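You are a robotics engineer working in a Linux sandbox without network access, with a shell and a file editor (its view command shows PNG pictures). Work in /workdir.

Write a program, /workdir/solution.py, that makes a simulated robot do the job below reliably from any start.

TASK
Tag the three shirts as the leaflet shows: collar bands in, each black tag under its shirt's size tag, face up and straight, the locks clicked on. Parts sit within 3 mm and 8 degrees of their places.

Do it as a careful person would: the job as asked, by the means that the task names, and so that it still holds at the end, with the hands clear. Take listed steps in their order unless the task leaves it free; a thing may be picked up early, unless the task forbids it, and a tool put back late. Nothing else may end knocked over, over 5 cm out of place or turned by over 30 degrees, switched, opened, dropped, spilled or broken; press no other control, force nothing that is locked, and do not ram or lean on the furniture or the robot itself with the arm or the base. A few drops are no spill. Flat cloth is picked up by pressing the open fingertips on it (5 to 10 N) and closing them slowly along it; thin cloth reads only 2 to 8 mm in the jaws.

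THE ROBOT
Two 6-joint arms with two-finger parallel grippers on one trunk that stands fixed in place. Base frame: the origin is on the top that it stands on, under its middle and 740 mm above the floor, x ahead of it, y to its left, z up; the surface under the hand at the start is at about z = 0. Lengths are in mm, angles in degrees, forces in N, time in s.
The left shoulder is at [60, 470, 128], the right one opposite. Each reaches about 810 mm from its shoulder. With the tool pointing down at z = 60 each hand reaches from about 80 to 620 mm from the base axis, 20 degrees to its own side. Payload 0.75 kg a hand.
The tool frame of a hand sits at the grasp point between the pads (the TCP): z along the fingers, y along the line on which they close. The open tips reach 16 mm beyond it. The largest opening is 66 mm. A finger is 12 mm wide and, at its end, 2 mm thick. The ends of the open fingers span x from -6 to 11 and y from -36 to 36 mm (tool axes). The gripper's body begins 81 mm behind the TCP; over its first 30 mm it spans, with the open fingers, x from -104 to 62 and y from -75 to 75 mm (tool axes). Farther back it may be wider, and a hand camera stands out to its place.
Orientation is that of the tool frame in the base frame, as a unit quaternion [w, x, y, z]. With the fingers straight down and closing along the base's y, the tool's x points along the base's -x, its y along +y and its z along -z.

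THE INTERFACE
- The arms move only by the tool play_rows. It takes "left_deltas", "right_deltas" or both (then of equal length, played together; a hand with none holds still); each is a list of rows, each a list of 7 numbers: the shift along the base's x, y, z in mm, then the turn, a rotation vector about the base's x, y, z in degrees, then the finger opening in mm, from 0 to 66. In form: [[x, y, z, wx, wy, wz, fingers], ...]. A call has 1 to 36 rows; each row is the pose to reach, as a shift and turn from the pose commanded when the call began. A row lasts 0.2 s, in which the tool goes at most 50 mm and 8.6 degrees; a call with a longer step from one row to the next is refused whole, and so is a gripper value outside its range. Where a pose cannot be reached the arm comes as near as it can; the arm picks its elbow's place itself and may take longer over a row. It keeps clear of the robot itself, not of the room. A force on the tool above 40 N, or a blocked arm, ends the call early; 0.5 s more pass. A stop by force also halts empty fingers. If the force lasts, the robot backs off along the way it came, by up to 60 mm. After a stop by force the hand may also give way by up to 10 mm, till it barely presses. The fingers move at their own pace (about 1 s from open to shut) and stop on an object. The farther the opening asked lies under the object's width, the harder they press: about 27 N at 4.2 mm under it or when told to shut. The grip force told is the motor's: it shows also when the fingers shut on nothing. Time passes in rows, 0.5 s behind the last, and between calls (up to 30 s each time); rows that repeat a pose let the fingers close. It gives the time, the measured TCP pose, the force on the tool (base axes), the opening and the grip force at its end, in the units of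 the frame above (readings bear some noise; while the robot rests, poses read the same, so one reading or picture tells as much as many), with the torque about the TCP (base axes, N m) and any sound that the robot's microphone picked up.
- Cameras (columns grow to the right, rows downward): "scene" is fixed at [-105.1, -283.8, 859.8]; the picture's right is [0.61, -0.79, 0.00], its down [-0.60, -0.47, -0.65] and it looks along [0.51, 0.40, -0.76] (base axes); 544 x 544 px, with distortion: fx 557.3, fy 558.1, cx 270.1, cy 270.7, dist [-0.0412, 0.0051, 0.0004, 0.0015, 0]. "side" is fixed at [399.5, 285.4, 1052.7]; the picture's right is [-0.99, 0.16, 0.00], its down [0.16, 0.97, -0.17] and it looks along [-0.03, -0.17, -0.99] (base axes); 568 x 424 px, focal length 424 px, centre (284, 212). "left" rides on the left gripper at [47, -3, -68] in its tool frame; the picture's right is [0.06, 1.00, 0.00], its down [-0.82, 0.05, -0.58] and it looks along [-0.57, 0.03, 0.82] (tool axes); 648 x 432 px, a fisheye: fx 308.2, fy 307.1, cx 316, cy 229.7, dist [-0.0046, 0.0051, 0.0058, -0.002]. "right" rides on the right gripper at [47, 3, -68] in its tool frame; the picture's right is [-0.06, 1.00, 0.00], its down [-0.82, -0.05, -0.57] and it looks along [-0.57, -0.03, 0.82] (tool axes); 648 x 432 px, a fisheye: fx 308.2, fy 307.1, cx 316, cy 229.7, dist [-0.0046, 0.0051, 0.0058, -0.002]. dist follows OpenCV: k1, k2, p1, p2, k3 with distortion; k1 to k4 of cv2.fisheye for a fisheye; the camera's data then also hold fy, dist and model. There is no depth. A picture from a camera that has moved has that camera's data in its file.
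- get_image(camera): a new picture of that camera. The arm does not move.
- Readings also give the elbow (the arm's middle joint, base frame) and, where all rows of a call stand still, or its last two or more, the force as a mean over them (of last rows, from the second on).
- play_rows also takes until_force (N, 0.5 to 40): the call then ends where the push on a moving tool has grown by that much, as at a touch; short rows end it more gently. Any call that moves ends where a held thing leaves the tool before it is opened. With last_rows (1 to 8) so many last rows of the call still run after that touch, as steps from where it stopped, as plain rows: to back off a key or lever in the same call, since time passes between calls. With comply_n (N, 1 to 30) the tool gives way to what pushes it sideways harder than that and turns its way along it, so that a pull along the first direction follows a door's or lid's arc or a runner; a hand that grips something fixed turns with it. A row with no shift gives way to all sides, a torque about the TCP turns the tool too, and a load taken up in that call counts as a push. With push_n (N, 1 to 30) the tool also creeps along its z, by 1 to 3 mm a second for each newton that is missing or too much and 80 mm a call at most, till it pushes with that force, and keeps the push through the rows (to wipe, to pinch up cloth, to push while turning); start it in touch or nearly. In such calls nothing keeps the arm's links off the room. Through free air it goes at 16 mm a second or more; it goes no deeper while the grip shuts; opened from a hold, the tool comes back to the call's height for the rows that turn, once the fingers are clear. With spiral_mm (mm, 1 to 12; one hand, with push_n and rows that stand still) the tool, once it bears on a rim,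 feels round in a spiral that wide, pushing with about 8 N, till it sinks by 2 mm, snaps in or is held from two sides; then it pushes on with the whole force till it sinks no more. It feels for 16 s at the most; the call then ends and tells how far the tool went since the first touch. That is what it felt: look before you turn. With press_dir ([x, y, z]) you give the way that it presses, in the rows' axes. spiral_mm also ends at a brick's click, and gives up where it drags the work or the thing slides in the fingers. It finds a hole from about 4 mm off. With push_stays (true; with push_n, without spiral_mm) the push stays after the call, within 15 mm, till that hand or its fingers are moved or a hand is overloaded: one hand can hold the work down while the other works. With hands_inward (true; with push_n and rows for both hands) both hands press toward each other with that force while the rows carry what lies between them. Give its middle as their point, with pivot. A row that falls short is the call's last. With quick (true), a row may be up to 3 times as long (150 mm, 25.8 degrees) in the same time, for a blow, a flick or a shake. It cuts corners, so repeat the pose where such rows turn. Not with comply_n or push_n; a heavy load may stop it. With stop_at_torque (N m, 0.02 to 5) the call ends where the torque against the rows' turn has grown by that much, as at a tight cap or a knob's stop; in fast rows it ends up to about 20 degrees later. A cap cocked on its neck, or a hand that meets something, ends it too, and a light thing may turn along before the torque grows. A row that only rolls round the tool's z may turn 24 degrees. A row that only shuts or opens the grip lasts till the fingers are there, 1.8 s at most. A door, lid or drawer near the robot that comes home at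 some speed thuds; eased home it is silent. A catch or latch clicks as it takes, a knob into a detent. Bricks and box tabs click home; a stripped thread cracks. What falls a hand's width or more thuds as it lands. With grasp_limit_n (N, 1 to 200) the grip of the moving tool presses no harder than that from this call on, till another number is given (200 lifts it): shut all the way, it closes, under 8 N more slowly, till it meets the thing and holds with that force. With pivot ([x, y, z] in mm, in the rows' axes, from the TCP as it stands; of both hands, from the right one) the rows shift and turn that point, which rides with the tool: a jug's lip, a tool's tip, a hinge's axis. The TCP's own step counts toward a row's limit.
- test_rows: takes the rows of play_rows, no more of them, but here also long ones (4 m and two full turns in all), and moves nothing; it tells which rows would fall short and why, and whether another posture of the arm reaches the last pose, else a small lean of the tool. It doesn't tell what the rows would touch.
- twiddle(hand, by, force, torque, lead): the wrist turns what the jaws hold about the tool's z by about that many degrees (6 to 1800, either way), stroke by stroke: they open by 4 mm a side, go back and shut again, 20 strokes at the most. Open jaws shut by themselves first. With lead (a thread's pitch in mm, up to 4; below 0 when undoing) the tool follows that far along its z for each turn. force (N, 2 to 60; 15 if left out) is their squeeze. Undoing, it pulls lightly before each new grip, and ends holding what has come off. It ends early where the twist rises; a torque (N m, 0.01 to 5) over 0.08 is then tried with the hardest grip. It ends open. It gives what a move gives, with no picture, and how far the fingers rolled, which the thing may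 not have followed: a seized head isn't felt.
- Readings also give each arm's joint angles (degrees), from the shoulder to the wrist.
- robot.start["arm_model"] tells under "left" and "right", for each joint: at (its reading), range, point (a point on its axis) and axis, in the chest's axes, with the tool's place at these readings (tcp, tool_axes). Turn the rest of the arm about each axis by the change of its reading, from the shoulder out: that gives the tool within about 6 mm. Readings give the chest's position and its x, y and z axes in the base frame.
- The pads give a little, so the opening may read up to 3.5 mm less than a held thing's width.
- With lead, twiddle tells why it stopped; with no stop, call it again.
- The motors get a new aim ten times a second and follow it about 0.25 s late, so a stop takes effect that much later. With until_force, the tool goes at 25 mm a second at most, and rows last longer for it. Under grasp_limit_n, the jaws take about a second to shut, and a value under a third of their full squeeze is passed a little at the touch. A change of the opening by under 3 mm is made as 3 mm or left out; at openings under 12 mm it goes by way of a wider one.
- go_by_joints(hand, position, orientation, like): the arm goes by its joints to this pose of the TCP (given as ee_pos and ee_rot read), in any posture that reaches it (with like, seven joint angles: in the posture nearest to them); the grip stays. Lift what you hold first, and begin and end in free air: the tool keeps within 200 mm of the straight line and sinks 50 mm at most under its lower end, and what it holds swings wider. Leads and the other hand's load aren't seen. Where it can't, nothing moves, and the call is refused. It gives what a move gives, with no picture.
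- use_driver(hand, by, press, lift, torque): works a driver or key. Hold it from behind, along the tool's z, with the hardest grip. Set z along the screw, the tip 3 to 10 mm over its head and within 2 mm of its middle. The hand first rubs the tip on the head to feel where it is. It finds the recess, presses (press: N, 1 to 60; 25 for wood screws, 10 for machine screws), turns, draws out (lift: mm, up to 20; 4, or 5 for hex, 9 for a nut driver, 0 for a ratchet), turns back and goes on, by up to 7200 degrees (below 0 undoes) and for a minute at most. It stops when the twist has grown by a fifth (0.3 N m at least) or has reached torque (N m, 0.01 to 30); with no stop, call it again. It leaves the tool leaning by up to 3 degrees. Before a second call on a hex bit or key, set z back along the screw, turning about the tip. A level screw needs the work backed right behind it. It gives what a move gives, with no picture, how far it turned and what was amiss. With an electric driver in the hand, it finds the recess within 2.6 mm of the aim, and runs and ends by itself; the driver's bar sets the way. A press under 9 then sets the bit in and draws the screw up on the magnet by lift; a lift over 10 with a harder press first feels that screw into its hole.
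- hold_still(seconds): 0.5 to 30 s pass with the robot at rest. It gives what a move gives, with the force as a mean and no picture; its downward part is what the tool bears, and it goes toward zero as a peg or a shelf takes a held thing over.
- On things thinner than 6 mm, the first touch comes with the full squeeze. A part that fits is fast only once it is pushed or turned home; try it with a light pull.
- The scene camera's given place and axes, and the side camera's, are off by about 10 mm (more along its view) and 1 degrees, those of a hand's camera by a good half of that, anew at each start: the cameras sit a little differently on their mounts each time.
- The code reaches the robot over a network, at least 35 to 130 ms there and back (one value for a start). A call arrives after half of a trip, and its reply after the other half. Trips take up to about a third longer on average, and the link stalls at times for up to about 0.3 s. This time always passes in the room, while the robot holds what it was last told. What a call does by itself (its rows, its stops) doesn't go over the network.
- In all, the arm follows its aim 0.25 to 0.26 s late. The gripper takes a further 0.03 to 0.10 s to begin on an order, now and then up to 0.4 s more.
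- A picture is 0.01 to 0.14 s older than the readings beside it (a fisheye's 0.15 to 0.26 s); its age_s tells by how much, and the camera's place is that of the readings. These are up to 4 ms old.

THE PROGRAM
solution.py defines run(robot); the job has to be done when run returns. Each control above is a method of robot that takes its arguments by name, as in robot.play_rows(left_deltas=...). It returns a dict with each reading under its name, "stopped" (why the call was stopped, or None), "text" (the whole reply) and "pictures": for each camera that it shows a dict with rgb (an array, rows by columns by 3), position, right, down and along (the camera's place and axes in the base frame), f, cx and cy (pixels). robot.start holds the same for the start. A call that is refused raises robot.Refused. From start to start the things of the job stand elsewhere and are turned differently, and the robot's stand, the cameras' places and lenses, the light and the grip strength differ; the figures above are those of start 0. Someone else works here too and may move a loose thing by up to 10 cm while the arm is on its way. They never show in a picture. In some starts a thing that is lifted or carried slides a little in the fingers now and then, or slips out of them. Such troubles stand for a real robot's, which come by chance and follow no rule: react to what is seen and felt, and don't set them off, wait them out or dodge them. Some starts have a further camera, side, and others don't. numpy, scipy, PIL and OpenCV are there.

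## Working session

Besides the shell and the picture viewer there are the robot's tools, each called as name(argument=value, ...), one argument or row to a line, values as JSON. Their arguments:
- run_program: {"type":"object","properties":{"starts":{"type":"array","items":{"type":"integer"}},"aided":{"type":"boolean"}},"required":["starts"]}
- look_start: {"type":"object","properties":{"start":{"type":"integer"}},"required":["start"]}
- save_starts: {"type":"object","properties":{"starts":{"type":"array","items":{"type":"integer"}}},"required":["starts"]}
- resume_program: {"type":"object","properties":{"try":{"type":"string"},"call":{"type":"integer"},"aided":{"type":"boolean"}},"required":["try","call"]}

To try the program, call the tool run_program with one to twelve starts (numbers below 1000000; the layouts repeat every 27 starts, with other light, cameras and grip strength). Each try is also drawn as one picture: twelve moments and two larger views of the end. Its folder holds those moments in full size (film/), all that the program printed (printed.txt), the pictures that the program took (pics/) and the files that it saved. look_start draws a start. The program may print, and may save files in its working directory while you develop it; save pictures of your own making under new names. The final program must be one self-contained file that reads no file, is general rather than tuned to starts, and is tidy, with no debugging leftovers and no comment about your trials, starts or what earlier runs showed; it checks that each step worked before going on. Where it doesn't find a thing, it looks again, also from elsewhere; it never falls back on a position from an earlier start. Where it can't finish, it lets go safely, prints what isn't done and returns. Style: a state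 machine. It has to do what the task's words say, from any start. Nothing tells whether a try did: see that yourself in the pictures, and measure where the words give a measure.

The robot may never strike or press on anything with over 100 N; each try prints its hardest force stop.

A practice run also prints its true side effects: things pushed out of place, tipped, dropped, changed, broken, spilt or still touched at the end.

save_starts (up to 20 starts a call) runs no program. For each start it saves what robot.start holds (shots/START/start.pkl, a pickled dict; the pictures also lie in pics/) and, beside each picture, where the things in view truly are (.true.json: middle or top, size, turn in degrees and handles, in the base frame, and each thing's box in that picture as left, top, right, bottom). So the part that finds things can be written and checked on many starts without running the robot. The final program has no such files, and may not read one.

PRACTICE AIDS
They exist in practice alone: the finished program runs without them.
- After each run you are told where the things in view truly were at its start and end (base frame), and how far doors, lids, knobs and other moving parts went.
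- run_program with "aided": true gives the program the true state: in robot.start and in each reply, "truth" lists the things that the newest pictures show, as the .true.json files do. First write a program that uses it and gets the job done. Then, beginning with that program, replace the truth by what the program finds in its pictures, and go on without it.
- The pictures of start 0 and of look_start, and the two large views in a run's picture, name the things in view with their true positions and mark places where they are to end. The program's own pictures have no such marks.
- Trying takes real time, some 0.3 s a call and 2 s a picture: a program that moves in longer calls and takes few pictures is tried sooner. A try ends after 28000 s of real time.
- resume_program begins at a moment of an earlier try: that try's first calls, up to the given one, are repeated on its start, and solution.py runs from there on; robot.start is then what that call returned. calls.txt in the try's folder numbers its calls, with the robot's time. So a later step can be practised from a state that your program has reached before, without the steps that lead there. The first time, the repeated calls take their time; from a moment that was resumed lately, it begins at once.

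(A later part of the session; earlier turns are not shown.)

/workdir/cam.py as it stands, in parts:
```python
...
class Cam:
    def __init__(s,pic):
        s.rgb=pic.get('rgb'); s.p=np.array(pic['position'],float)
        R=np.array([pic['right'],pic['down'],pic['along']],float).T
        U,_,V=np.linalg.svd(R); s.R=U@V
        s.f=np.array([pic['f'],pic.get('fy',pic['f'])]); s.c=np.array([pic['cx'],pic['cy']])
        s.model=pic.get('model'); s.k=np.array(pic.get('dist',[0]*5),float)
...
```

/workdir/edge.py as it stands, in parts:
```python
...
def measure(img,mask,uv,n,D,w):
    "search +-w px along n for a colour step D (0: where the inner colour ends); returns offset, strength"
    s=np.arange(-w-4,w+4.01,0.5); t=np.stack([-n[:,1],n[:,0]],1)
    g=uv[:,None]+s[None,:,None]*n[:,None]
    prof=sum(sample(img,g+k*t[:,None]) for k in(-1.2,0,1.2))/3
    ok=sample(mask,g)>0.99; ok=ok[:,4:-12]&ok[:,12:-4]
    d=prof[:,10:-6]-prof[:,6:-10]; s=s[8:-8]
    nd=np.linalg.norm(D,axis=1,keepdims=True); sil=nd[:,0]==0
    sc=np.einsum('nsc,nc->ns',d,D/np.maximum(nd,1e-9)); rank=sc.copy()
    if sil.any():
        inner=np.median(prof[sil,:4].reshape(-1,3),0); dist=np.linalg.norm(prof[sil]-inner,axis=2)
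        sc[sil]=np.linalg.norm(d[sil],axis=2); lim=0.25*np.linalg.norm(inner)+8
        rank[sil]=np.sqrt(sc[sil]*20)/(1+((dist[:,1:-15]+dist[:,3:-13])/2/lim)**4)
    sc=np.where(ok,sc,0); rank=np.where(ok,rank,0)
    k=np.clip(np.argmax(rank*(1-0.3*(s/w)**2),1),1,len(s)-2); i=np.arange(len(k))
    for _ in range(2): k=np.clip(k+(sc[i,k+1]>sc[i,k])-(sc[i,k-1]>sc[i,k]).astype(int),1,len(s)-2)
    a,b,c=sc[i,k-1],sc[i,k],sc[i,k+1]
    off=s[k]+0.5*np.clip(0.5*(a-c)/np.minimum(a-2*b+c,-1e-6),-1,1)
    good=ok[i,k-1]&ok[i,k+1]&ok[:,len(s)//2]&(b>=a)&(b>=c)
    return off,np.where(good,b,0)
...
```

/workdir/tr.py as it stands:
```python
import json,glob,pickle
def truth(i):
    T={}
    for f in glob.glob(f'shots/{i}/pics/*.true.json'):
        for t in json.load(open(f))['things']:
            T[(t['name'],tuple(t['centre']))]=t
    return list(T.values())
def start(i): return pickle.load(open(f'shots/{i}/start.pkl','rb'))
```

View /workdir/v/a.png

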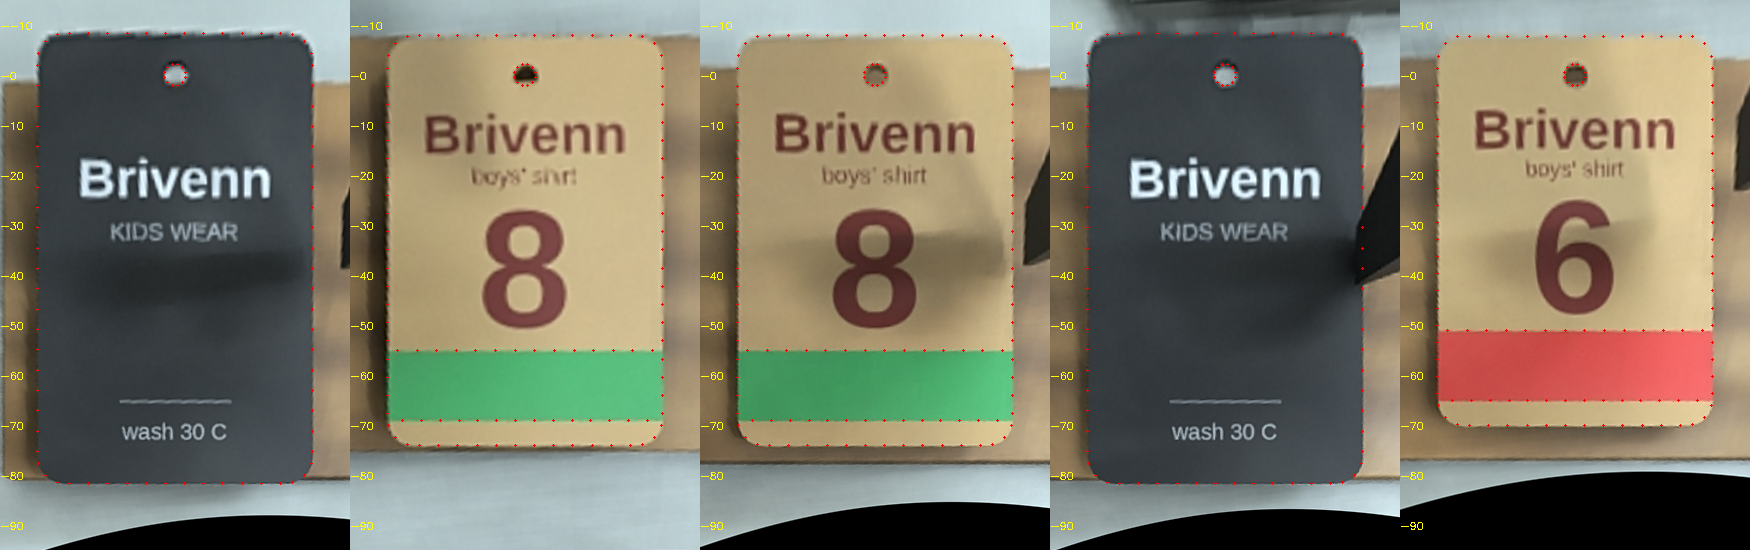

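```bash
mkdir -p /workdir/src; cd /workdir/src; cat > a_base.py <<'E'
"""Tags three folded shirts: collar bands, black tags, size tags and locks, in the leaflet's order.

Everything is found with the hand cameras, by fitting outlines of known size to the edges in their
pictures. Poses are 4x4 matrices in the base frame (mm). A hand's pose is that of the point between
its fingertips, with x away from its camera, y along the jaws and z up the fingers.
"""
import math

import cv2
import numpy as np


# ---------------------------------------------------------------- geometry

def turn(vector):
    """Rotation matrix of a rotation vector in radians."""
    return cv2.Rodrigues(np.asarray(vector, float))[0]


def turn_vector(rotation):
    return cv2.Rodrigues(np.ascontiguousarray(rotation))[0].ravel()


def about_y(angle):
    return turn([0, angle, 0])


def about_z(angle):
    return turn([0, 0, angle])


def rigid(position, rotation):
    pose = np.eye(4)
    pose[:3, :3], pose[:3, 3] = rotation, position
    return pose


def place(x=0.0, y=0.0, z=0.0, yaw=0.0, lean=0.0):
    """A pose turned by yaw, whose downward axis leans forward by lean (degrees)."""
    return rigid([x, y, z], about_z(math.radians(yaw)) @ about_y(-math.radians(lean)))


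def shifted(pose, x=0.0, y=0.0, z=0.0):
    return rigid(pose[:3, 3] + [x, y, z], pose[:3, :3])


def at_height(pose, z):
    return shifted(pose, z=z - pose[2, 3])


def inverse(pose):
    return rigid(-pose[:3, :3].T @ pose[:3, 3], pose[:3, :3].T)


def carry(pose, points):
    return np.asarray(points, float) @ pose[:3, :3].T + pose[:3, 3]


def yaw_of(pose):
    return math.degrees(math.atan2(-pose[0, 1], pose[1, 1]))


def tilt_of(pose):
    return math.degrees(math.acos(min(1.0, pose[2, 2])))


def levelled(pose):
    return place(*pose[:3, 3], yaw_of(pose))


def wrap(angle, period=360.0):
    return (angle + period / 2) % period - period / 2


def apart(a, b):
    """Horizontal distance between two poses."""
    return float(np.linalg.norm(a[:2, 3] - b[:2, 3]))


def unit(vectors):
    return vectors / (np.linalg.norm(vectors, axis=-1, keepdims=True) + 1e-12)


def nearest_rotation(matrix):
    u, _, v = np.linalg.svd(matrix)
    return u @ v


def from_quaternion(quaternion):
    w, *axis = quaternion
    return turn(unit(np.array(axis, float)) * 2 * math.atan2(np.linalg.norm(axis), w))


class Setback(Exception):
    """A step did not work out; the state machine decides what to try next."""
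E
cat > b_arm.py <<'E'


# ---------------------------------------------------------------- the arms

SHOULDER = {"left": np.array([60.0, 470.0, 128.0]), "right": np.array([60.0, -470.0, 128.0])}
UPPER_ARM, FOREARM, WRIST_TO_TCP = np.array([59.55, 0.0, 300.05]), 300.0, 199.75
TIP_IN_TOOL = rigid([5.0, 0.0, 16.0], np.diag([-1.0, 1.0, -1.0]))
JOINT_LOW = np.radians([-170, -100, 28, -170, 15, -170])
JOINT_HIGH = np.radians([170, 67, 172, 170, 122, 170])
FRICTION = np.radians([0.2, 1.0, 0.45, 0.25, 0.3, 0.25])
SAG = np.radians([0.0, 0.1, -0.6, 0.0, 0.0, 0.0])
LEAST_STEP = np.radians([0.025, 0.04, 0.035, 0.05, 0.05, 0.15])
OPEN = 66.0


def forward(side, joints):
    """The tool pose at these joint angles."""
    upper = about_z(joints[0]) @ about_y(joints[1])
    lower = upper @ about_y(joints[2])
    tool = lower @ about_z(joints[3]) @ about_y(joints[4]) @ about_z(joints[5])
    return rigid(SHOULDER[side] + upper @ UPPER_ARM + lower[:, 2] * FOREARM + tool[:, 2] * WRIST_TO_TCP, tool)


def joints_for(side, tool):
    """Joint angles for a tool pose, elbow up; beyond its reach the arm comes out straight."""
    wrist = tool[:3, 3] - WRIST_TO_TCP * tool[:3, 2] - SHOULDER[side]
    upper, offset = np.linalg.norm(UPPER_ARM), math.atan2(UPPER_ARM[0], UPPER_ARM[2])
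    bend = math.acos(np.clip((wrist @ wrist - upper ** 2 - FOREARM ** 2) / (2 * upper * FOREARM), -1, 1))
    waist = math.atan2(wrist[1], wrist[0])
    shoulder = (math.atan2(math.hypot(wrist[0], wrist[1]), wrist[2]) - offset
                - math.atan2(FOREARM * math.sin(bend), upper + FOREARM * math.cos(bend)))
    rest = (about_z(waist) @ about_y(shoulder + bend + offset)).T @ tool[:3, :3]
    return np.array([waist, shoulder, bend + offset, math.atan2(rest[1, 2], rest[0, 2]),
                     math.acos(np.clip(rest[2, 2], -1, 1)), math.atan2(rest[2, 1], -rest[2, 0])])


class Hand:
    """One arm with its gripper and camera. It learns its joints' friction and its readings' errors."""

    def __init__(self, robot, side):
        self.robot, self.side = robot, side
        self.read(robot.start)
        self.aim = self.tool.copy()
        self.opening = OPEN
        self.sag, self.friction, self.heading = SAG.copy(), FRICTION.copy(), np.zeros(6)
        self.tilt_error, self.height_error = np.zeros(3), 0.0
        self.mount = inverse(self.pose) @ camera_pose(robot.start["pictures"][side])

    def read(self, reply):
        side = self.side
        self.tool = rigid(reply[side + "_ee_pos"], from_quaternion(reply[side + "_ee_rot"]))
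        self.joints = joints_for(side, self.tool)
        self.gap = reply[side + "_finger_gap"]
        self.force = np.array(reply[side + "_contact_force"], float)
        self.reply = reply

    def bearing(self, pose):
        """The turn of the arm's own plane when it reaches for this pose."""
        offset = pose[:3, 3] - SHOULDER[self.side]
        return about_z(math.atan2(offset[1], offset[0]))

    @property
    def pose(self):
        tip = self.tool @ TIP_IN_TOOL
        return rigid(tip[:3, 3] + [0, 0, self.height_error], turn(self.bearing(tip) @ self.tilt_error) @ tip[:3, :3])

    def solve(self, pose):
        rotation = turn(-self.bearing(pose) @ self.tilt_error) @ pose[:3, :3]
        return joints_for(self.side, rigid(pose[:3, 3] - [0, 0, self.height_error], rotation) @ inverse(TIP_IN_TOOL))

    def reaches(self, pose, margin=0.0):
        joints, margin = self.solve(pose), math.radians(margin)
        return bool(np.all(joints > JOINT_LOW + margin) and np.all(joints < JOINT_HIGH - margin))

    def learn_level(self, seen, height):
        """Corrects the hand's pose by a thing seen that is known to lie level at this height; returns its pose."""
        before = self.pose
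        self.tilt_error = self.tilt_error + self.bearing(before).T @ np.cross(seen[:3, 2], [0, 0, 1])
        self.height_error += height - (self.pose @ inverse(before) @ seen)[2, 3]
        return levelled(self.pose @ inverse(before) @ seen)

    def play(self, path, **options):
        """Commands the joint angles in path, one row each. Returns why it was stopped, if it was."""
        aims = [forward(self.side, joints) for joints in path]
        rows = [[*(aim[:3, 3] - self.aim[:3, 3]), *np.degrees(turn_vector(aim[:3, :3] @ self.aim[:3, :3].T)),
                 self.opening] for aim in aims]
        reply = self.robot.play_rows(**{self.side + "_deltas": np.array(rows).tolist()}, **options)
        self.read(reply)
        self.aim = self.tool.copy() if reply["stopped"] else aims[-1]
        return reply["stopped"]

    def follow(self, waypoints):
        """Goes through joint angles, leading each joint by its friction, and learns from where it ends."""
        commanded = joints_for(self.side, self.aim)
        path, last, heading = [commanded], self.joints, np.zeros(6)
        for joints in waypoints:
            moving = np.abs(joints - last) > LEAST_STEP
            heading = np.where(moving, np.sign(joints - last), heading)
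            last = np.where(moving, joints, last)
            path.append(np.where(heading != 0, last + self.sag + heading * self.friction, commanded))
        rows = []
        for a, b in zip(path, path[1:]):
            step = inverse(forward(self.side, a)) @ forward(self.side, b)
            count = math.ceil(max(np.linalg.norm(step[:3, 3]) / 45, np.linalg.norm(turn_vector(step[:3, :3])) / 0.135, 1))
            rows += [a + (b - a) * k / count for k in range(1, count + 1)]
        for first in range(0, len(rows), 18):
            stopped = self.play(rows[first:first + 18])
            if stopped:
                self.heading = np.zeros(6)
                raise Setback(f"the {self.side} arm was stopped: {stopped}")
        miss = np.clip(path[-1] - self.joints - self.sag - heading * self.friction, -0.03, 0.03) * (heading != 0)
        share = np.where((heading * self.heading < 0) & (len(waypoints) < 3), 0.5, 0.0)
        friction = np.clip(self.friction + share * miss * heading, 0.3 * FRICTION, 2.5 * FRICTION)
        self.sag += miss - (friction - self.friction) * heading
        self.friction, self.heading = friction, np.where(heading != 0, heading, self.heading)

    def move(self, goal, step=35.0):
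        """A straight move, in rows of about step mm."""
        start = self.pose
        shift, yaw = goal[:3, 3] - start[:3, 3], wrap(yaw_of(goal) - yaw_of(start))
        sweep = np.degrees(self.solve(goal) - self.joints)
        yaw += 360 * round((sweep[0] - sweep[5] - yaw) / 360)
        rest = turn_vector(start[:3, :3].T @ about_z(-math.radians(yaw)) @ goal[:3, :3])
        count = math.ceil(max(np.linalg.norm(shift) / step, math.hypot(yaw, np.degrees(np.linalg.norm(rest))) / 7, 1))
        poses = [rigid(start[:3, 3] + shift * s, about_z(math.radians(yaw * s)) @ start[:3, :3] @ turn(rest * s))
                 for s in np.arange(1, count + 1) / count]
        if not self.reaches(goal, -4):
            raise Setback(f"the {self.side} arm cannot reach {np.round(goal[:3, 3])}")
        self.follow([np.clip(self.solve(pose), JOINT_LOW - 0.07, JOINT_HIGH + 0.07) for pose in poses])

    def settle(self, goal, within=0.6, tries=5, step=12.0):
        """Moves and corrects until the readings put the fingertips within so many mm of the goal."""
        for _ in range(tries):
            error = goal[:3, 3] - self.pose[:3, 3]
            if (math.hypot(error[0], error[1], error[2] / 1.5) < within
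                    and np.linalg.norm(turn_vector(goal[:3, :3].T @ self.pose[:3, :3])) < 0.01 * max(within, 1)):
                return True
            self.move(goal, step)
        return False

    def grip(self, opening, limit=200.0):
        self.opening = float(np.clip(opening, 0, OPEN))
        self.play([joints_for(self.side, self.aim)] * 3, grasp_limit_n=limit)

    def look(self):
        picture = self.robot.get_image(camera=self.side)["pictures"][self.side]
        return View(picture, self.pose @ self.mount, self.pose, self.gap)
E
cat > c_view.py <<'E'


# ---------------------------------------------------------------- pictures

def camera_pose(picture):
    axes = np.array([picture["right"], picture["down"], picture["along"]], float).T
    return rigid(picture["position"], nearest_rotation(axes))


def sample(image, pixels):
    pixels = pixels.astype(np.float32)
    return cv2.remap(image, pixels[..., 0], pixels[..., 1], cv2.INTER_LINEAR, borderMode=cv2.BORDER_CONSTANT)


class View:
    """A hand camera's picture with its lens, its pose and a mask of what the fingers leave free."""

    def __init__(self, picture, pose, hand=None, gap=OPEN):
        self.image = np.asarray(picture["rgb"], np.float32)
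        self.pose, self.hand = pose, hand
        self.focal = np.array([picture["f"], picture.get("fy", picture["f"])], float)
        self.centre = np.array([picture["cx"], picture["cy"]], float)
        self.lens = np.array(picture["dist"], float)
        rows, columns = np.indices(self.image.shape[:2])
        self.free = (np.hypot(columns - self.centre[0], rows - self.centre[1]) < 322).astype(np.float32)
        if hand is not None:
            for side in (1, -1):
                self.hide(carry(hand, finger_hull(gap, side)))

    def project(self, points):
        local = carry(inverse(self.pose), points)
        radius = np.hypot(local[..., 0], local[..., 1]) + 1e-9
        angle = np.minimum(np.arctan2(radius, local[..., 2]), 1.5)
        bent = angle * np.polyval([*self.lens[3::-1], 1], angle ** 2)
        return local[..., :2] * (bent / radius)[..., None] * self.focal + self.centre

    def hide(self, points, rim=5):
        """Masks the convex hull of these points."""
        hull = cv2.convexHull(np.round(self.project(points)).astype(np.int32))
        cv2.fillConvexPoly(self.free, hull, 0)
        cv2.polylines(self.free, [hull], True, 0, rim)

    def normals(self, points, tangents):
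        """Pixels of outline points, and the directions across the outline, to its right."""
        pixels = self.project(points)
        along = unit(self.project(points + 0.2 * tangents) - pixels)
        return pixels, np.stack([-along[..., 1], along[..., 0]], -1)

    def edges(self, pixels, normals, steps, reach):
        """Seeks an edge within reach of each pixel: a given colour step or, for none, the end of the inner colour.

        Returns the offsets along the normals, the edges' contrast, and which pixels were in sight.
        """
        offsets = np.arange(-reach - 4, reach + 4.01, 0.5)
        across = pixels[:, None] + offsets[None, :, None] * normals[:, None]
        along = np.stack([-normals[:, 1], normals[:, 0]], 1)[:, None]
        profile = sum(sample(self.image, across + k * along) for k in (-1.2, 0, 1.2)) / 3
        free = sample(self.free, across) > 0.99
        free, offsets = free[:, 5:-11] & free[:, 11:-5], offsets[8:-8]
        in_sight = free[:, len(offsets) // 2]
        change = profile[:, 10:-6] - profile[:, 6:-10]
        contrast = np.einsum("nsc,nc->ns", change, unit(steps))
        merit = contrast.copy()
        border = ~steps.any(axis=1) & in_sight
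        if border.any():
            inner = np.median(profile[border, :4].reshape(-1, 3), axis=0)
            strange = np.linalg.norm(profile[border] - inner, axis=2) / (0.25 * np.linalg.norm(inner) + 8)
            contrast[border] = np.linalg.norm(change[border], axis=2)
            merit[border] = np.sqrt(contrast[border]) / (1 + ((strange[:, 1:-15] + strange[:, 3:-13]) / 2) ** 4)
        contrast, merit = contrast * free, merit * free * (1 - 0.3 * (offsets / reach) ** 2)
        each, best = np.arange(len(pixels)), np.clip(merit.argmax(1), 1, len(offsets) - 2)
        for _ in range(2):
            climb = (contrast[each, best + 1] > contrast[each, best]).astype(int)
            best = np.clip(best + climb - (contrast[each, best - 1] > contrast[each, best]), 1, len(offsets) - 2)
        low, peak, high = (contrast[each, best + k] for k in (-1, 0, 1))
        found = in_sight & free[each, best - 1] & free[each, best + 1] & (peak >= low) & (peak >= high)
        between = np.clip(0.5 * (low - high) / np.minimum(low - 2 * peak + high, -1e-6), -1, 1)
        return offsets[best] + 0.5 * between, peak * found, in_sight

    def fit(self, shape, guess, spread, reach=10):
        """The pose near guess at which the shape's outline lies on the picture's edges.

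        spread: how far guess may be off, about and along its own axes (degrees, mm).
        """
        stiffness = 1 / np.r_[np.radians(spread[:3]), spread[3:]] ** 2
        pose = guess
        for reach in [r for r in (20, 16, 12, 9, 6, 4, 3) if r <= reach] + [2.5, 2.5]:
            points, tangents, steps = shape.outline(inverse(pose) @ self.pose, reach)
            pixels, normals = self.normals(carry(pose, points), tangents @ pose[:3, :3].T)
            offsets, contrast, in_sight = self.edges(pixels, normals, steps, reach)
            seen = pixels + offsets[:, None] * normals
            for round_ in range(4):
                pixels = self.project(carry(pose, points))
                errors = ((seen - pixels) * normals).sum(1)
                slopes = np.stack([((self.project(carry(pose, points + 0.01 * axis)) - pixels) * normals).sum(1) * 100
                                   for axis in np.eye(3)], 1)
                slopes = np.hstack([np.cross(points, slopes), slopes])
                weights = (contrast > 4) * np.minimum(contrast / 15, 1) / (1 + (errors / max(0.6, reach / (2 + round_))) ** 2) ** 2
                drift = inverse(guess) @ pose
                normal = slopes.T @ (slopes * weights[:, None]) + np.diag(stiffness)
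                change = np.linalg.solve(normal, slopes.T @ (weights * errors)
                                         - stiffness * np.r_[turn_vector(drift[:3, :3]), drift[:3, 3]])
                pose = pose @ rigid(change[3:], turn(change[:3]))
        return Fit(pose, (contrast > 4) & (np.abs(errors) < 1), in_sight, np.sqrt(np.diag(np.linalg.inv(normal))))

    def candidates(self, shape, guesses, count=4):
        """The few of many guessed poses at which the shape's outline meets the most edges."""
        points, tangents, steps = shape.outline(inverse(guesses[len(guesses) // 2]) @ self.pose, 20)
        soft = cv2.GaussianBlur(self.image, (0, 0), 1.5)
        scores = []
        for batch in np.array_split(guesses, math.ceil(len(guesses) / 1000)):
            turned = batch[:, :3, :3].transpose(0, 2, 1)
            pixels, normals = self.normals(points @ turned + batch[:, None, :3, 3], tangents @ turned)
            outer, inner = sample(soft, pixels + 3 * normals), sample(soft, pixels - 3 * normals)
            change = (outer - inner) / (np.linalg.norm(outer + inner, axis=2, keepdims=True) + 40)
            merit = np.where(steps.any(axis=1), (change * unit(steps)).sum(2), np.linalg.norm(change, axis=2))
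            free = sample(self.free, pixels + 4 * normals) * sample(self.free, pixels - 4 * normals)
            scores.append((np.clip(merit, -0.1, 0.1) * free).sum(1))
        chosen = []
        for pose in guesses[np.argsort(-np.concatenate(scores))[:400]]:
            if len(chosen) < count and all(np.abs(carry(pose, points) - carry(other, points)).max() > 6 for other in chosen):
                chosen.append(pose)
        return chosen

    def search(self, shape, guess, spread, span, yaws=(0,), pace=2.5):
        """Fits a shape that lies within span mm of guess, turned by about one of the yaws."""
        grid = np.arange(-span, span + 0.1, pace)
        guesses = np.array([shifted(guess @ place(yaw=yaw), x, y) for yaw in yaws for x in grid for y in grid])
        return max((self.fit(shape, pose, spread, 9) for pose in self.candidates(shape, guesses)), key=lambda fit: fit.hits)


class Fit:
    """A fitted pose, how many outline points met an edge, their share of those in sight, and its doubt."""

    def __init__(self, pose, hit, in_sight, doubt):
        self.pose, self.hit, self.in_sight = pose, hit, in_sight
        self.hits, self.share = int(hit.sum()), hit.sum() / max(in_sight.sum(), 1)
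        self.tilt_doubt, self.doubt = math.degrees(max(doubt[:2])), max(doubt[3:])


# ---------------------------------------------------------------- what the things look like

BORDER, LIGHTER, DARKER = np.zeros(3), np.ones(3), -np.ones(3)


def line(start, end, count, step, trim=1.2):
    """Outline points along a line; step is the colour on its right less that on its left, seen from above."""
    start, end = np.array(start, float), np.array(end, float)
    along = unit(end - start)
    return np.linspace(start + trim * along, end - trim * along, count), np.tile(along, (count, 1)), np.tile(step, (count, 1))


def oval(centre, x_radius, y_radius, count, step, first=0.0, last=360.0):
    angles = np.radians(first + (last - first) * (np.arange(count) + 0.5) / count)
    cos, sin, flat = np.cos(angles), np.sin(angles), np.zeros(count)
    return (centre + np.stack([x_radius * cos, y_radius * sin, flat], 1),
            unit(np.stack([-x_radius * sin, y_radius * cos, flat], 1)) * np.sign(last - first), np.tile(step, (count, 1)))


def join(parts):
    return tuple(np.vstack(column).astype(float) for column in zip(*parts))


def box(x0, x1, y0, y1, z, x_count, y_count, step, trim=1.5):
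    corners = [(x0, y0, z), (x1, y0, z), (x1, y1, z), (x0, y1, z), (x0, y0, z)]
    return join(line(a, b, count, step, trim) for a, b, count in zip(corners, corners[1:], (x_count, y_count) * 2))


class Shape:
    """A thing's outline: bold edges, and fine ones that count only in a narrow search."""

    def __init__(self, bold, fine=()):
        self.bold, self.whole = join(bold), join([*bold, *fine])

    def outline(self, camera, reach):
        return self.whole if reach <= 3 else self.bold


def finger_hull(gap, side):
    """Points around one finger, in the hand's frame."""
    corners = [(-5, 0, 0), (5, 0, 0), (-5, 2.3, 0), (5, 2.3, 0), (13, 2.3, 22), (22.3, 4.6, 46), (34, 7.5, 76),
               (-9.6, 13.5, 26), (-14, 25, 50), (-20, 45, 70), (20, 60, 70), (-20, 25, 70)]
    return np.array([(x, side * (gap / 2 + y), z) for x, y, z in corners])


def finger_shape(gap):
    parts = []
    for side in (1, -1):
        outer = [(-9.66, 13.45, 26), (-4.54, 2.0, 0)]
        inner = [(-5, 0, 0), (5, 0, 0), (22.35, 4.64, 46)]
        for start, end, count in ((*outer, 16), (*inner[:2], 8), (*inner[1:], 24)):
            ends = [(x, side * (gap / 2 + y), z) for x, y, z in (start, end)]
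            parts.append(line(*ends[::side], count, LIGHTER, 1.5))
    return Shape(parts)


CLOTH = {6: (110, 125, 155), 4: (110, 175, 215), 8: (160, 190, 170)}
TRIM = {6: (20, 20, 50), 4: (50, 110, 160), 8: (15, 50, 35)}
SIZE_COLOUR = {6: (205, 55, 50), 4: (230, 185, 35), 8: (55, 150, 75)}
KRAFT, INK = np.array([190.0, 155.0, 105.0]), np.array([115.0, 50.0, 45.0])
SHIRT_TOP, PIN_HEIGHT, SHIRT_PITCH = 22.5, 16.5, 210.0
TAG_WIDTH, TAG_HEAD, TAG_LENGTH = 55.0, 8.0, {"black": 90.0, 8: 82.0, 6: 78.0, 4: 74.0}


def shirt_shape(size):
    """Origin at the foot of the pin, x toward the collar."""
    cloth = np.array(CLOTH[size], float)
    trim = cloth - TRIM[size]
    y = np.linspace(16, 55, 20)
    x, slope = np.polyval(FLAP, y), np.polyval(np.polyder(FLAP), y)
    flaps = [(np.stack([x, side * y, -0.9 - 0.7 * ((y - 16) / 40) ** 2], 1),
              -unit(np.stack([side * slope, np.ones(20), np.zeros(20)], 1)), np.tile(trim, (20, 1))) for side in (1, -1)]
    return Shape([oval((-45.05, 57.45, -0.1), 15.8, 15.8, 32, cloth - SIZE_COLOUR[size]),
                  box(-73.45, -48.15, -93.0, -28.1, -1.0, 6, 14, cloth - (15, 15, 25)),
                  line((-125, -12.63, 0), (-12, -12.63, 0), 24, trim), line((-12, 12.63, 0), (-125, 12.63, 0), 24, trim),
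                  box(55.3, 64.65, -6.13, 6.13, 0.3, 3, 4, DARKER), *flaps])


FLAP = np.polyfit(np.array([17, 27, 38, 48, 56]) * 0.987, (np.array([-4, 4.13, 16.44, 31.22, 46.8]) - 1.2) * 0.987, 3)


def tag_shape(kind):
    """Origin at the hole, in the printed face, x toward the near end."""
    half, head, foot, corner = TAG_WIDTH / 2, TAG_HEAD, TAG_HEAD - TAG_LENGTH[kind], 5.5
    stripe = 0 if kind == "black" else 14
    parts = [line((foot + corner + stripe, -half, 0), (head - corner, -half, 0), 20, BORDER),
             line((head, corner - half, 0), (head, half - corner, 0), 12, BORDER),
             line((head - corner, half, 0), (foot + corner + stripe, half, 0), 20, BORDER),
             line((foot, half - corner, 0), (foot, corner - half, 0), 12, BORDER)]
    for x, y, first in ((head - corner, corner - half, -90), (head - corner, half - corner, 0),
                        (foot + corner, half - corner, 90), (foot + corner, corner - half, 180)):
        parts.append(oval((x, y, 0), corner, corner, 2, BORDER, first, first + 90))
    if stripe:
        parts.append(box(foot + 5, foot + 19, -half, half, 0, 0, 12, KRAFT - SIZE_COLOUR[kind], 3))
    return Shape(parts, [oval((0, 0, 0), 2.15, 2.15, 10, BORDER, 360, 0)])


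SHIRTS = {size: shirt_shape(size) for size in CLOTH}
TAGS = {kind: tag_shape(kind) for kind in TAG_LENGTH}
E
cat > d_calib.py <<'E'


def calibrate(hand, pictures):
    """Finds where the camera sits on the hand, from the open fingers in its pictures."""
    brightest = dict(pictures[0], rgb=np.max([picture["rgb"] for picture in pictures], axis=0))
    view, fingers = View(brightest, hand.mount), finger_shape(OPEN)
    grid = np.arange(-21, 21.1, 1.5)
    guesses = np.array([shifted(np.eye(4), x, y, z) for x in grid[2:-2] for y in grid[4:-4] for z in grid])
    fit = max((view.fit(fingers, guess, (0.35, 0.35, 0.35, 10, 10, 10), 9) for guess in view.candidates(fingers, guesses)),
              key=lambda fit: fit.hits)
    return fit
E
cd ..; cat > t.py <<'E'
import time
exec(open('src/a_base.py').read()+open('src/b_arm.py').read()+open('src/c_view.py').read()+open('src/d_calib.py').read())
from tr import start
import pickle
np.set_printoptions(precision=2,suppress=True,linewidth=170)
fp,X=pickle.load(open('fing.pkl','rb'))
class Rb: pass
D=[]
for i in range(0,40,2):
    r=Rb(); r.start=start(i)
    for a in('left','right'):
        h=Hand(r,a); t=time.time(); f=calibrate(h,[r.start['pictures'][a]]); x=X[(i,a)]
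        d=f.pose[:3,3]-x[3:]*[-1,1,-1]; D.append(d)
        if i<8 or abs(d).max()>1: print(i,a,f.pose[:3,3],d,f.hits,'%.2f %.2f'%(f.doubt,time.time()-t))
print(np.median(D,0),np.std(D,0))
E
python3 t.py
```

```text
0 left [-4.81  1.89  6.68] [ 0.34  0.17 -0.38] 79 0.18 0.55
0 right [ 0.34 -3.76  6.37] [ 0.3  -0.15 -0.29] 95 0.16 0.54
2 left [ 4.97 -3.09 -4.54] [ 0.43 -0.02 -0.27] 88 0.20 0.53
2 right [-1.82  2.5   0.52] [ 0.32  0.33 -0.71] 95 0.17 0.54
4 left [-2.6   2.69 -1.17] [ 0.12  0.23 -0.57] 88 0.19 0.52
4 right [ 5.18 -1.64 -6.73] [ 0.09 -0.19 -0.47] 92 0.20 0.53
6 left [-3.    0.8  -5.76] [  3.25  -2.14 -14.7 ] 73 0.22 0.51
6 right [14.71  4.28 -7.38] [ 0.28 -0.08 -0.42] 85 0.25 0.52
10 right [-2.95  6.7  -9.23] [-0.66  0.22 -1.03] 92 0.20 0.51
36 right [ 10.18   3.09 -12.74] [ 0.91 -0.26 -1.83] 91 0.23 0.51
[ 0.29 -0.09 -0.58] [0.53 0.37 2.22]
```

```bash
cd /workdir && ls && ls src runs v | head -100 && cat src/a_base.py
```

```text
ba1.pkl
ba1.py
ba2.pkl
ba2.py
ba3.pkl
ba3.py
cam.py
e1.py
e2.py
e3.py
edge.py
fing.pkl
fing.py
kin.py
lib0.py
mont.py
pics
runs
shots
solution.py
src
start0
t.py
tagba.py
tr.py
v
runs:
003_start6
004_start6
005_start6
006_start1
007_start0
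007_start7

src:
a_base.py
b_arm.py
c_view.py
d_calib.py

v:
a.png
b.png
c.png
"""Tags three folded shirts: collar bands, black tags, size tags and locks, in the leaflet's order.

Everything is found with the hand cameras, by fitting outlines of known size to the edges in their
pictures. Poses are 4x4 matrices in the base frame (mm). A hand's pose is that of the point between
its fingertips, with x away from its camera, y along the jaws and z up the fingers.
"""
import math

import cv2
import numpy as np


# ---------------------------------------------------------------- geometry

def turn(vector):
    """Rotation matrix of a rotation vector in radians."""
    return cv2.Rodrigues(np.asarray(vector, float))[0]


def turn_vector(rotation):
    return cv2.Rodrigues(np.ascontiguousarray(rotation))[0].ravel()


def about_y(angle):
    return turn([0, angle, 0])


def about_z(angle):
    return turn([0, 0, angle])


def rigid(position, rotation):
    pose = np.eye(4)
    pose[:3, :3], pose[:3, 3] = rotation, position
    return pose


def place(x=0.0, y=0.0, z=0.0, yaw=0.0, lean=0.0):
    """A pose turned by yaw, whose downward axis leans forward by lean (degrees)."""
    return rigid([x, y, z], about_z(math.radians(yaw)) @ about_y(-math.radians(lean)))


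def shifted(pose, x=0.0, y=0.0, z=0.0):
    return rigid(pose[:3, 3] + [x, y, z], pose[:3, :3])


def at_height(pose, z):
    return shifted(pose, z=z - pose[2, 3])


def inverse(pose):
    return rigid(-pose[:3, :3].T @ pose[:3, 3], pose[:3, :3].T)


def carry(pose, points):
    return np.asarray(points, float) @ pose[:3, :3].T + pose[:3, 3]


def yaw_of(pose):
    return math.degrees(math.atan2(-pose[0, 1], pose[1, 1]))


def tilt_of(pose):
    return math.degrees(math.acos(min(1.0, pose[2, 2])))


def levelled(pose):
    return place(*pose[:3, 3], yaw_of(pose))


def wrap(angle, period=360.0):
    return (angle + period / 2) % period - period / 2


def apart(a, b):
    """Horizontal distance between two poses."""
    return float(np.linalg.norm(a[:2, 3] - b[:2, 3]))


def unit(vectors):
    return vectors / (np.linalg.norm(vectors, axis=-1, keepdims=True) + 1e-12)


def nearest_rotation(matrix):
    u, _, v = np.linalg.svd(matrix)
    return u @ v


def from_quaternion(quaternion):
    w, *axis = quaternion
    return turn(unit(np.array(axis, float)) * 2 * math.atan2(np.linalg.norm(axis), w))


class Setback(Exception):
    """A step did not work out; the state machine decides what to try next."""
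```

```bash
cd /workdir && cat src/b_arm.py
```

```text
# ---------------------------------------------------------------- the arms

SHOULDER = {"left": np.array([60.0, 470.0, 128.0]), "right": np.array([60.0, -470.0, 128.0])}
UPPER_ARM, FOREARM, WRIST_TO_TCP = np.array([59.55, 0.0, 300.05]), 300.0, 199.75
TIP_IN_TOOL = rigid([5.0, 0.0, 16.0], np.diag([-1.0, 1.0, -1.0]))
JOINT_LOW = np.radians([-170, -100, 28, -170, 15, -170])
JOINT_HIGH = np.radians([170, 67, 172, 170, 122, 170])
FRICTION = np.radians([0.2, 1.0, 0.45, 0.25, 0.3, 0.25])
SAG = np.radians([0.0, 0.1, -0.6, 0.0, 0.0, 0.0])
LEAST_STEP = np.radians([0.025, 0.04, 0.035, 0.05, 0.05, 0.15])
OPEN = 66.0


def forward(side, joints):
    """The tool pose at these joint angles."""
    upper = about_z(joints[0]) @ about_y(joints[1])
    lower = upper @ about_y(joints[2])
    tool = lower @ about_z(joints[3]) @ about_y(joints[4]) @ about_z(joints[5])
    return rigid(SHOULDER[side] + upper @ UPPER_ARM + lower[:, 2] * FOREARM + tool[:, 2] * WRIST_TO_TCP, tool)


def joints_for(side, tool):
    """Joint angles for a tool pose, elbow up; beyond its reach the arm comes out straight."""
    wrist = tool[:3, 3] - WRIST_TO_TCP * tool[:3, 2] - SHOULDER[side]
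    upper, offset = np.linalg.norm(UPPER_ARM), math.atan2(UPPER_ARM[0], UPPER_ARM[2])
    bend = math.acos(np.clip((wrist @ wrist - upper ** 2 - FOREARM ** 2) / (2 * upper * FOREARM), -1, 1))
    waist = math.atan2(wrist[1], wrist[0])
    shoulder = (math.atan2(math.hypot(wrist[0], wrist[1]), wrist[2]) - offset
                - math.atan2(FOREARM * math.sin(bend), upper + FOREARM * math.cos(bend)))
    rest = (about_z(waist) @ about_y(shoulder + bend + offset)).T @ tool[:3, :3]
    return np.array([waist, shoulder, bend + offset, math.atan2(rest[1, 2], rest[0, 2]),
                     math.acos(np.clip(rest[2, 2], -1, 1)), math.atan2(rest[2, 1], -rest[2, 0])])


class Hand:
    """One arm with its gripper and camera. It learns its joints' friction and its readings' errors."""

    def __init__(self, robot, side):
        self.robot, self.side = robot, side
        self.read(robot.start)
        self.aim = self.tool.copy()
        self.opening = OPEN
        self.sag, self.friction, self.heading = SAG.copy(), FRICTION.copy(), np.zeros(6)
        self.tilt_error, self.height_error = np.zeros(3), 0.0
        self.mount = inverse(self.pose) @ camera_pose(robot.start["pictures"][side])

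    def read(self, reply):
        side = self.side
        self.tool = rigid(reply[side + "_ee_pos"], from_quaternion(reply[side + "_ee_rot"]))
        self.joints = joints_for(side, self.tool)
        self.gap = reply[side + "_finger_gap"]
        self.force = np.array(reply[side + "_contact_force"], float)
        self.reply = reply

    def bearing(self, pose):
        """The turn of the arm's own plane when it reaches for this pose."""
        offset = pose[:3, 3] - SHOULDER[self.side]
        return about_z(math.atan2(offset[1], offset[0]))

    @property
    def pose(self):
        tip = self.tool @ TIP_IN_TOOL
        return rigid(tip[:3, 3] + [0, 0, self.height_error], turn(self.bearing(tip) @ self.tilt_error) @ tip[:3, :3])

    def solve(self, pose):
        rotation = turn(-self.bearing(pose) @ self.tilt_error) @ pose[:3, :3]
        return joints_for(self.side, rigid(pose[:3, 3] - [0, 0, self.height_error], rotation) @ inverse(TIP_IN_TOOL))

    def reaches(self, pose, margin=0.0):
        joints, margin = self.solve(pose), math.radians(margin)
        return bool(np.all(joints > JOINT_LOW + margin) and np.all(joints < JOINT_HIGH - margin))

    def learn_level(self, seen, height):
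        """Corrects the hand's pose by a thing seen that is known to lie level at this height; returns its pose."""
        before = self.pose
        self.tilt_error = self.tilt_error + self.bearing(before).T @ np.cross(seen[:3, 2], [0, 0, 1])
        self.height_error += height - (self.pose @ inverse(before) @ seen)[2, 3]
        return levelled(self.pose @ inverse(before) @ seen)

    def play(self, path, **options):
        """Commands the joint angles in path, one row each. Returns why it was stopped, if it was."""
        aims = [forward(self.side, joints) for joints in path]
        rows = [[*(aim[:3, 3] - self.aim[:3, 3]), *np.degrees(turn_vector(aim[:3, :3] @ self.aim[:3, :3].T)),
                 self.opening] for aim in aims]
        reply = self.robot.play_rows(**{self.side + "_deltas": np.array(rows).tolist()}, **options)
        self.read(reply)
        self.aim = self.tool.copy() if reply["stopped"] else aims[-1]
        return reply["stopped"]

    def follow(self, waypoints):
        """Goes through joint angles, leading each joint by its friction, and learns from where it ends."""
        commanded = joints_for(self.side, self.aim)
        path, last, heading = [commanded], self.joints, np.zeros(6)
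        for joints in waypoints:
            moving = np.abs(joints - last) > LEAST_STEP
            heading = np.where(moving, np.sign(joints - last), heading)
            last = np.where(moving, joints, last)
            path.append(np.where(heading != 0, last + self.sag + heading * self.friction, commanded))
        rows = []
        for a, b in zip(path, path[1:]):
            step = inverse(forward(self.side, a)) @ forward(self.side, b)
            count = math.ceil(max(np.linalg.norm(step[:3, 3]) / 45, np.linalg.norm(turn_vector(step[:3, :3])) / 0.135, 1))
            rows += [a + (b - a) * k / count for k in range(1, count + 1)]
        for first in range(0, len(rows), 18):
            stopped = self.play(rows[first:first + 18])
            if stopped:
                self.heading = np.zeros(6)
                raise Setback(f"the {self.side} arm was stopped: {stopped}")
        miss = np.clip(path[-1] - self.joints - self.sag - heading * self.friction, -0.03, 0.03) * (heading != 0)
        share = np.where((heading * self.heading < 0) & (len(waypoints) < 3), 0.5, 0.0)
        friction = np.clip(self.friction + share * miss * heading, 0.3 * FRICTION, 2.5 * FRICTION)
        self.sag += miss - (friction - self.friction) * heading
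        self.friction, self.heading = friction, np.where(heading != 0, heading, self.heading)

    def move(self, goal, step=35.0):
        """A straight move, in rows of about step mm."""
        start = self.pose
        shift, yaw = goal[:3, 3] - start[:3, 3], wrap(yaw_of(goal) - yaw_of(start))
        sweep = np.degrees(self.solve(goal) - self.joints)
        yaw += 360 * round((sweep[0] - sweep[5] - yaw) / 360)
        rest = turn_vector(start[:3, :3].T @ about_z(-math.radians(yaw)) @ goal[:3, :3])
        count = math.ceil(max(np.linalg.norm(shift) / step, math.hypot(yaw, np.degrees(np.linalg.norm(rest))) / 7, 1))
        poses = [rigid(start[:3, 3] + shift * s, about_z(math.radians(yaw * s)) @ start[:3, :3] @ turn(rest * s))
                 for s in np.arange(1, count + 1) / count]
        if not self.reaches(goal, -4):
            raise Setback(f"the {self.side} arm cannot reach {np.round(goal[:3, 3])}")
        self.follow([np.clip(self.solve(pose), JOINT_LOW - 0.07, JOINT_HIGH + 0.07) for pose in poses])

    def settle(self, goal, within=0.6, tries=5, step=12.0):
        """Moves and corrects until the readings put the fingertips within so many mm of the goal."""
        for _ in range(tries):
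            error = goal[:3, 3] - self.pose[:3, 3]
            if (math.hypot(error[0], error[1], error[2] / 1.5) < within
                    and np.linalg.norm(turn_vector(goal[:3, :3].T @ self.pose[:3, :3])) < 0.01 * max(within, 1)):
                return True
            self.move(goal, step)
        return False

    def grip(self, opening, limit=200.0):
        self.opening = float(np.clip(opening, 0, OPEN))
        self.play([joints_for(self.side, self.aim)] * 3, grasp_limit_n=limit)

    def look(self):
        picture = self.robot.get_image(camera=self.side)["pictures"][self.side]
        return View(picture, self.pose @ self.mount, self.pose, self.gap)
```

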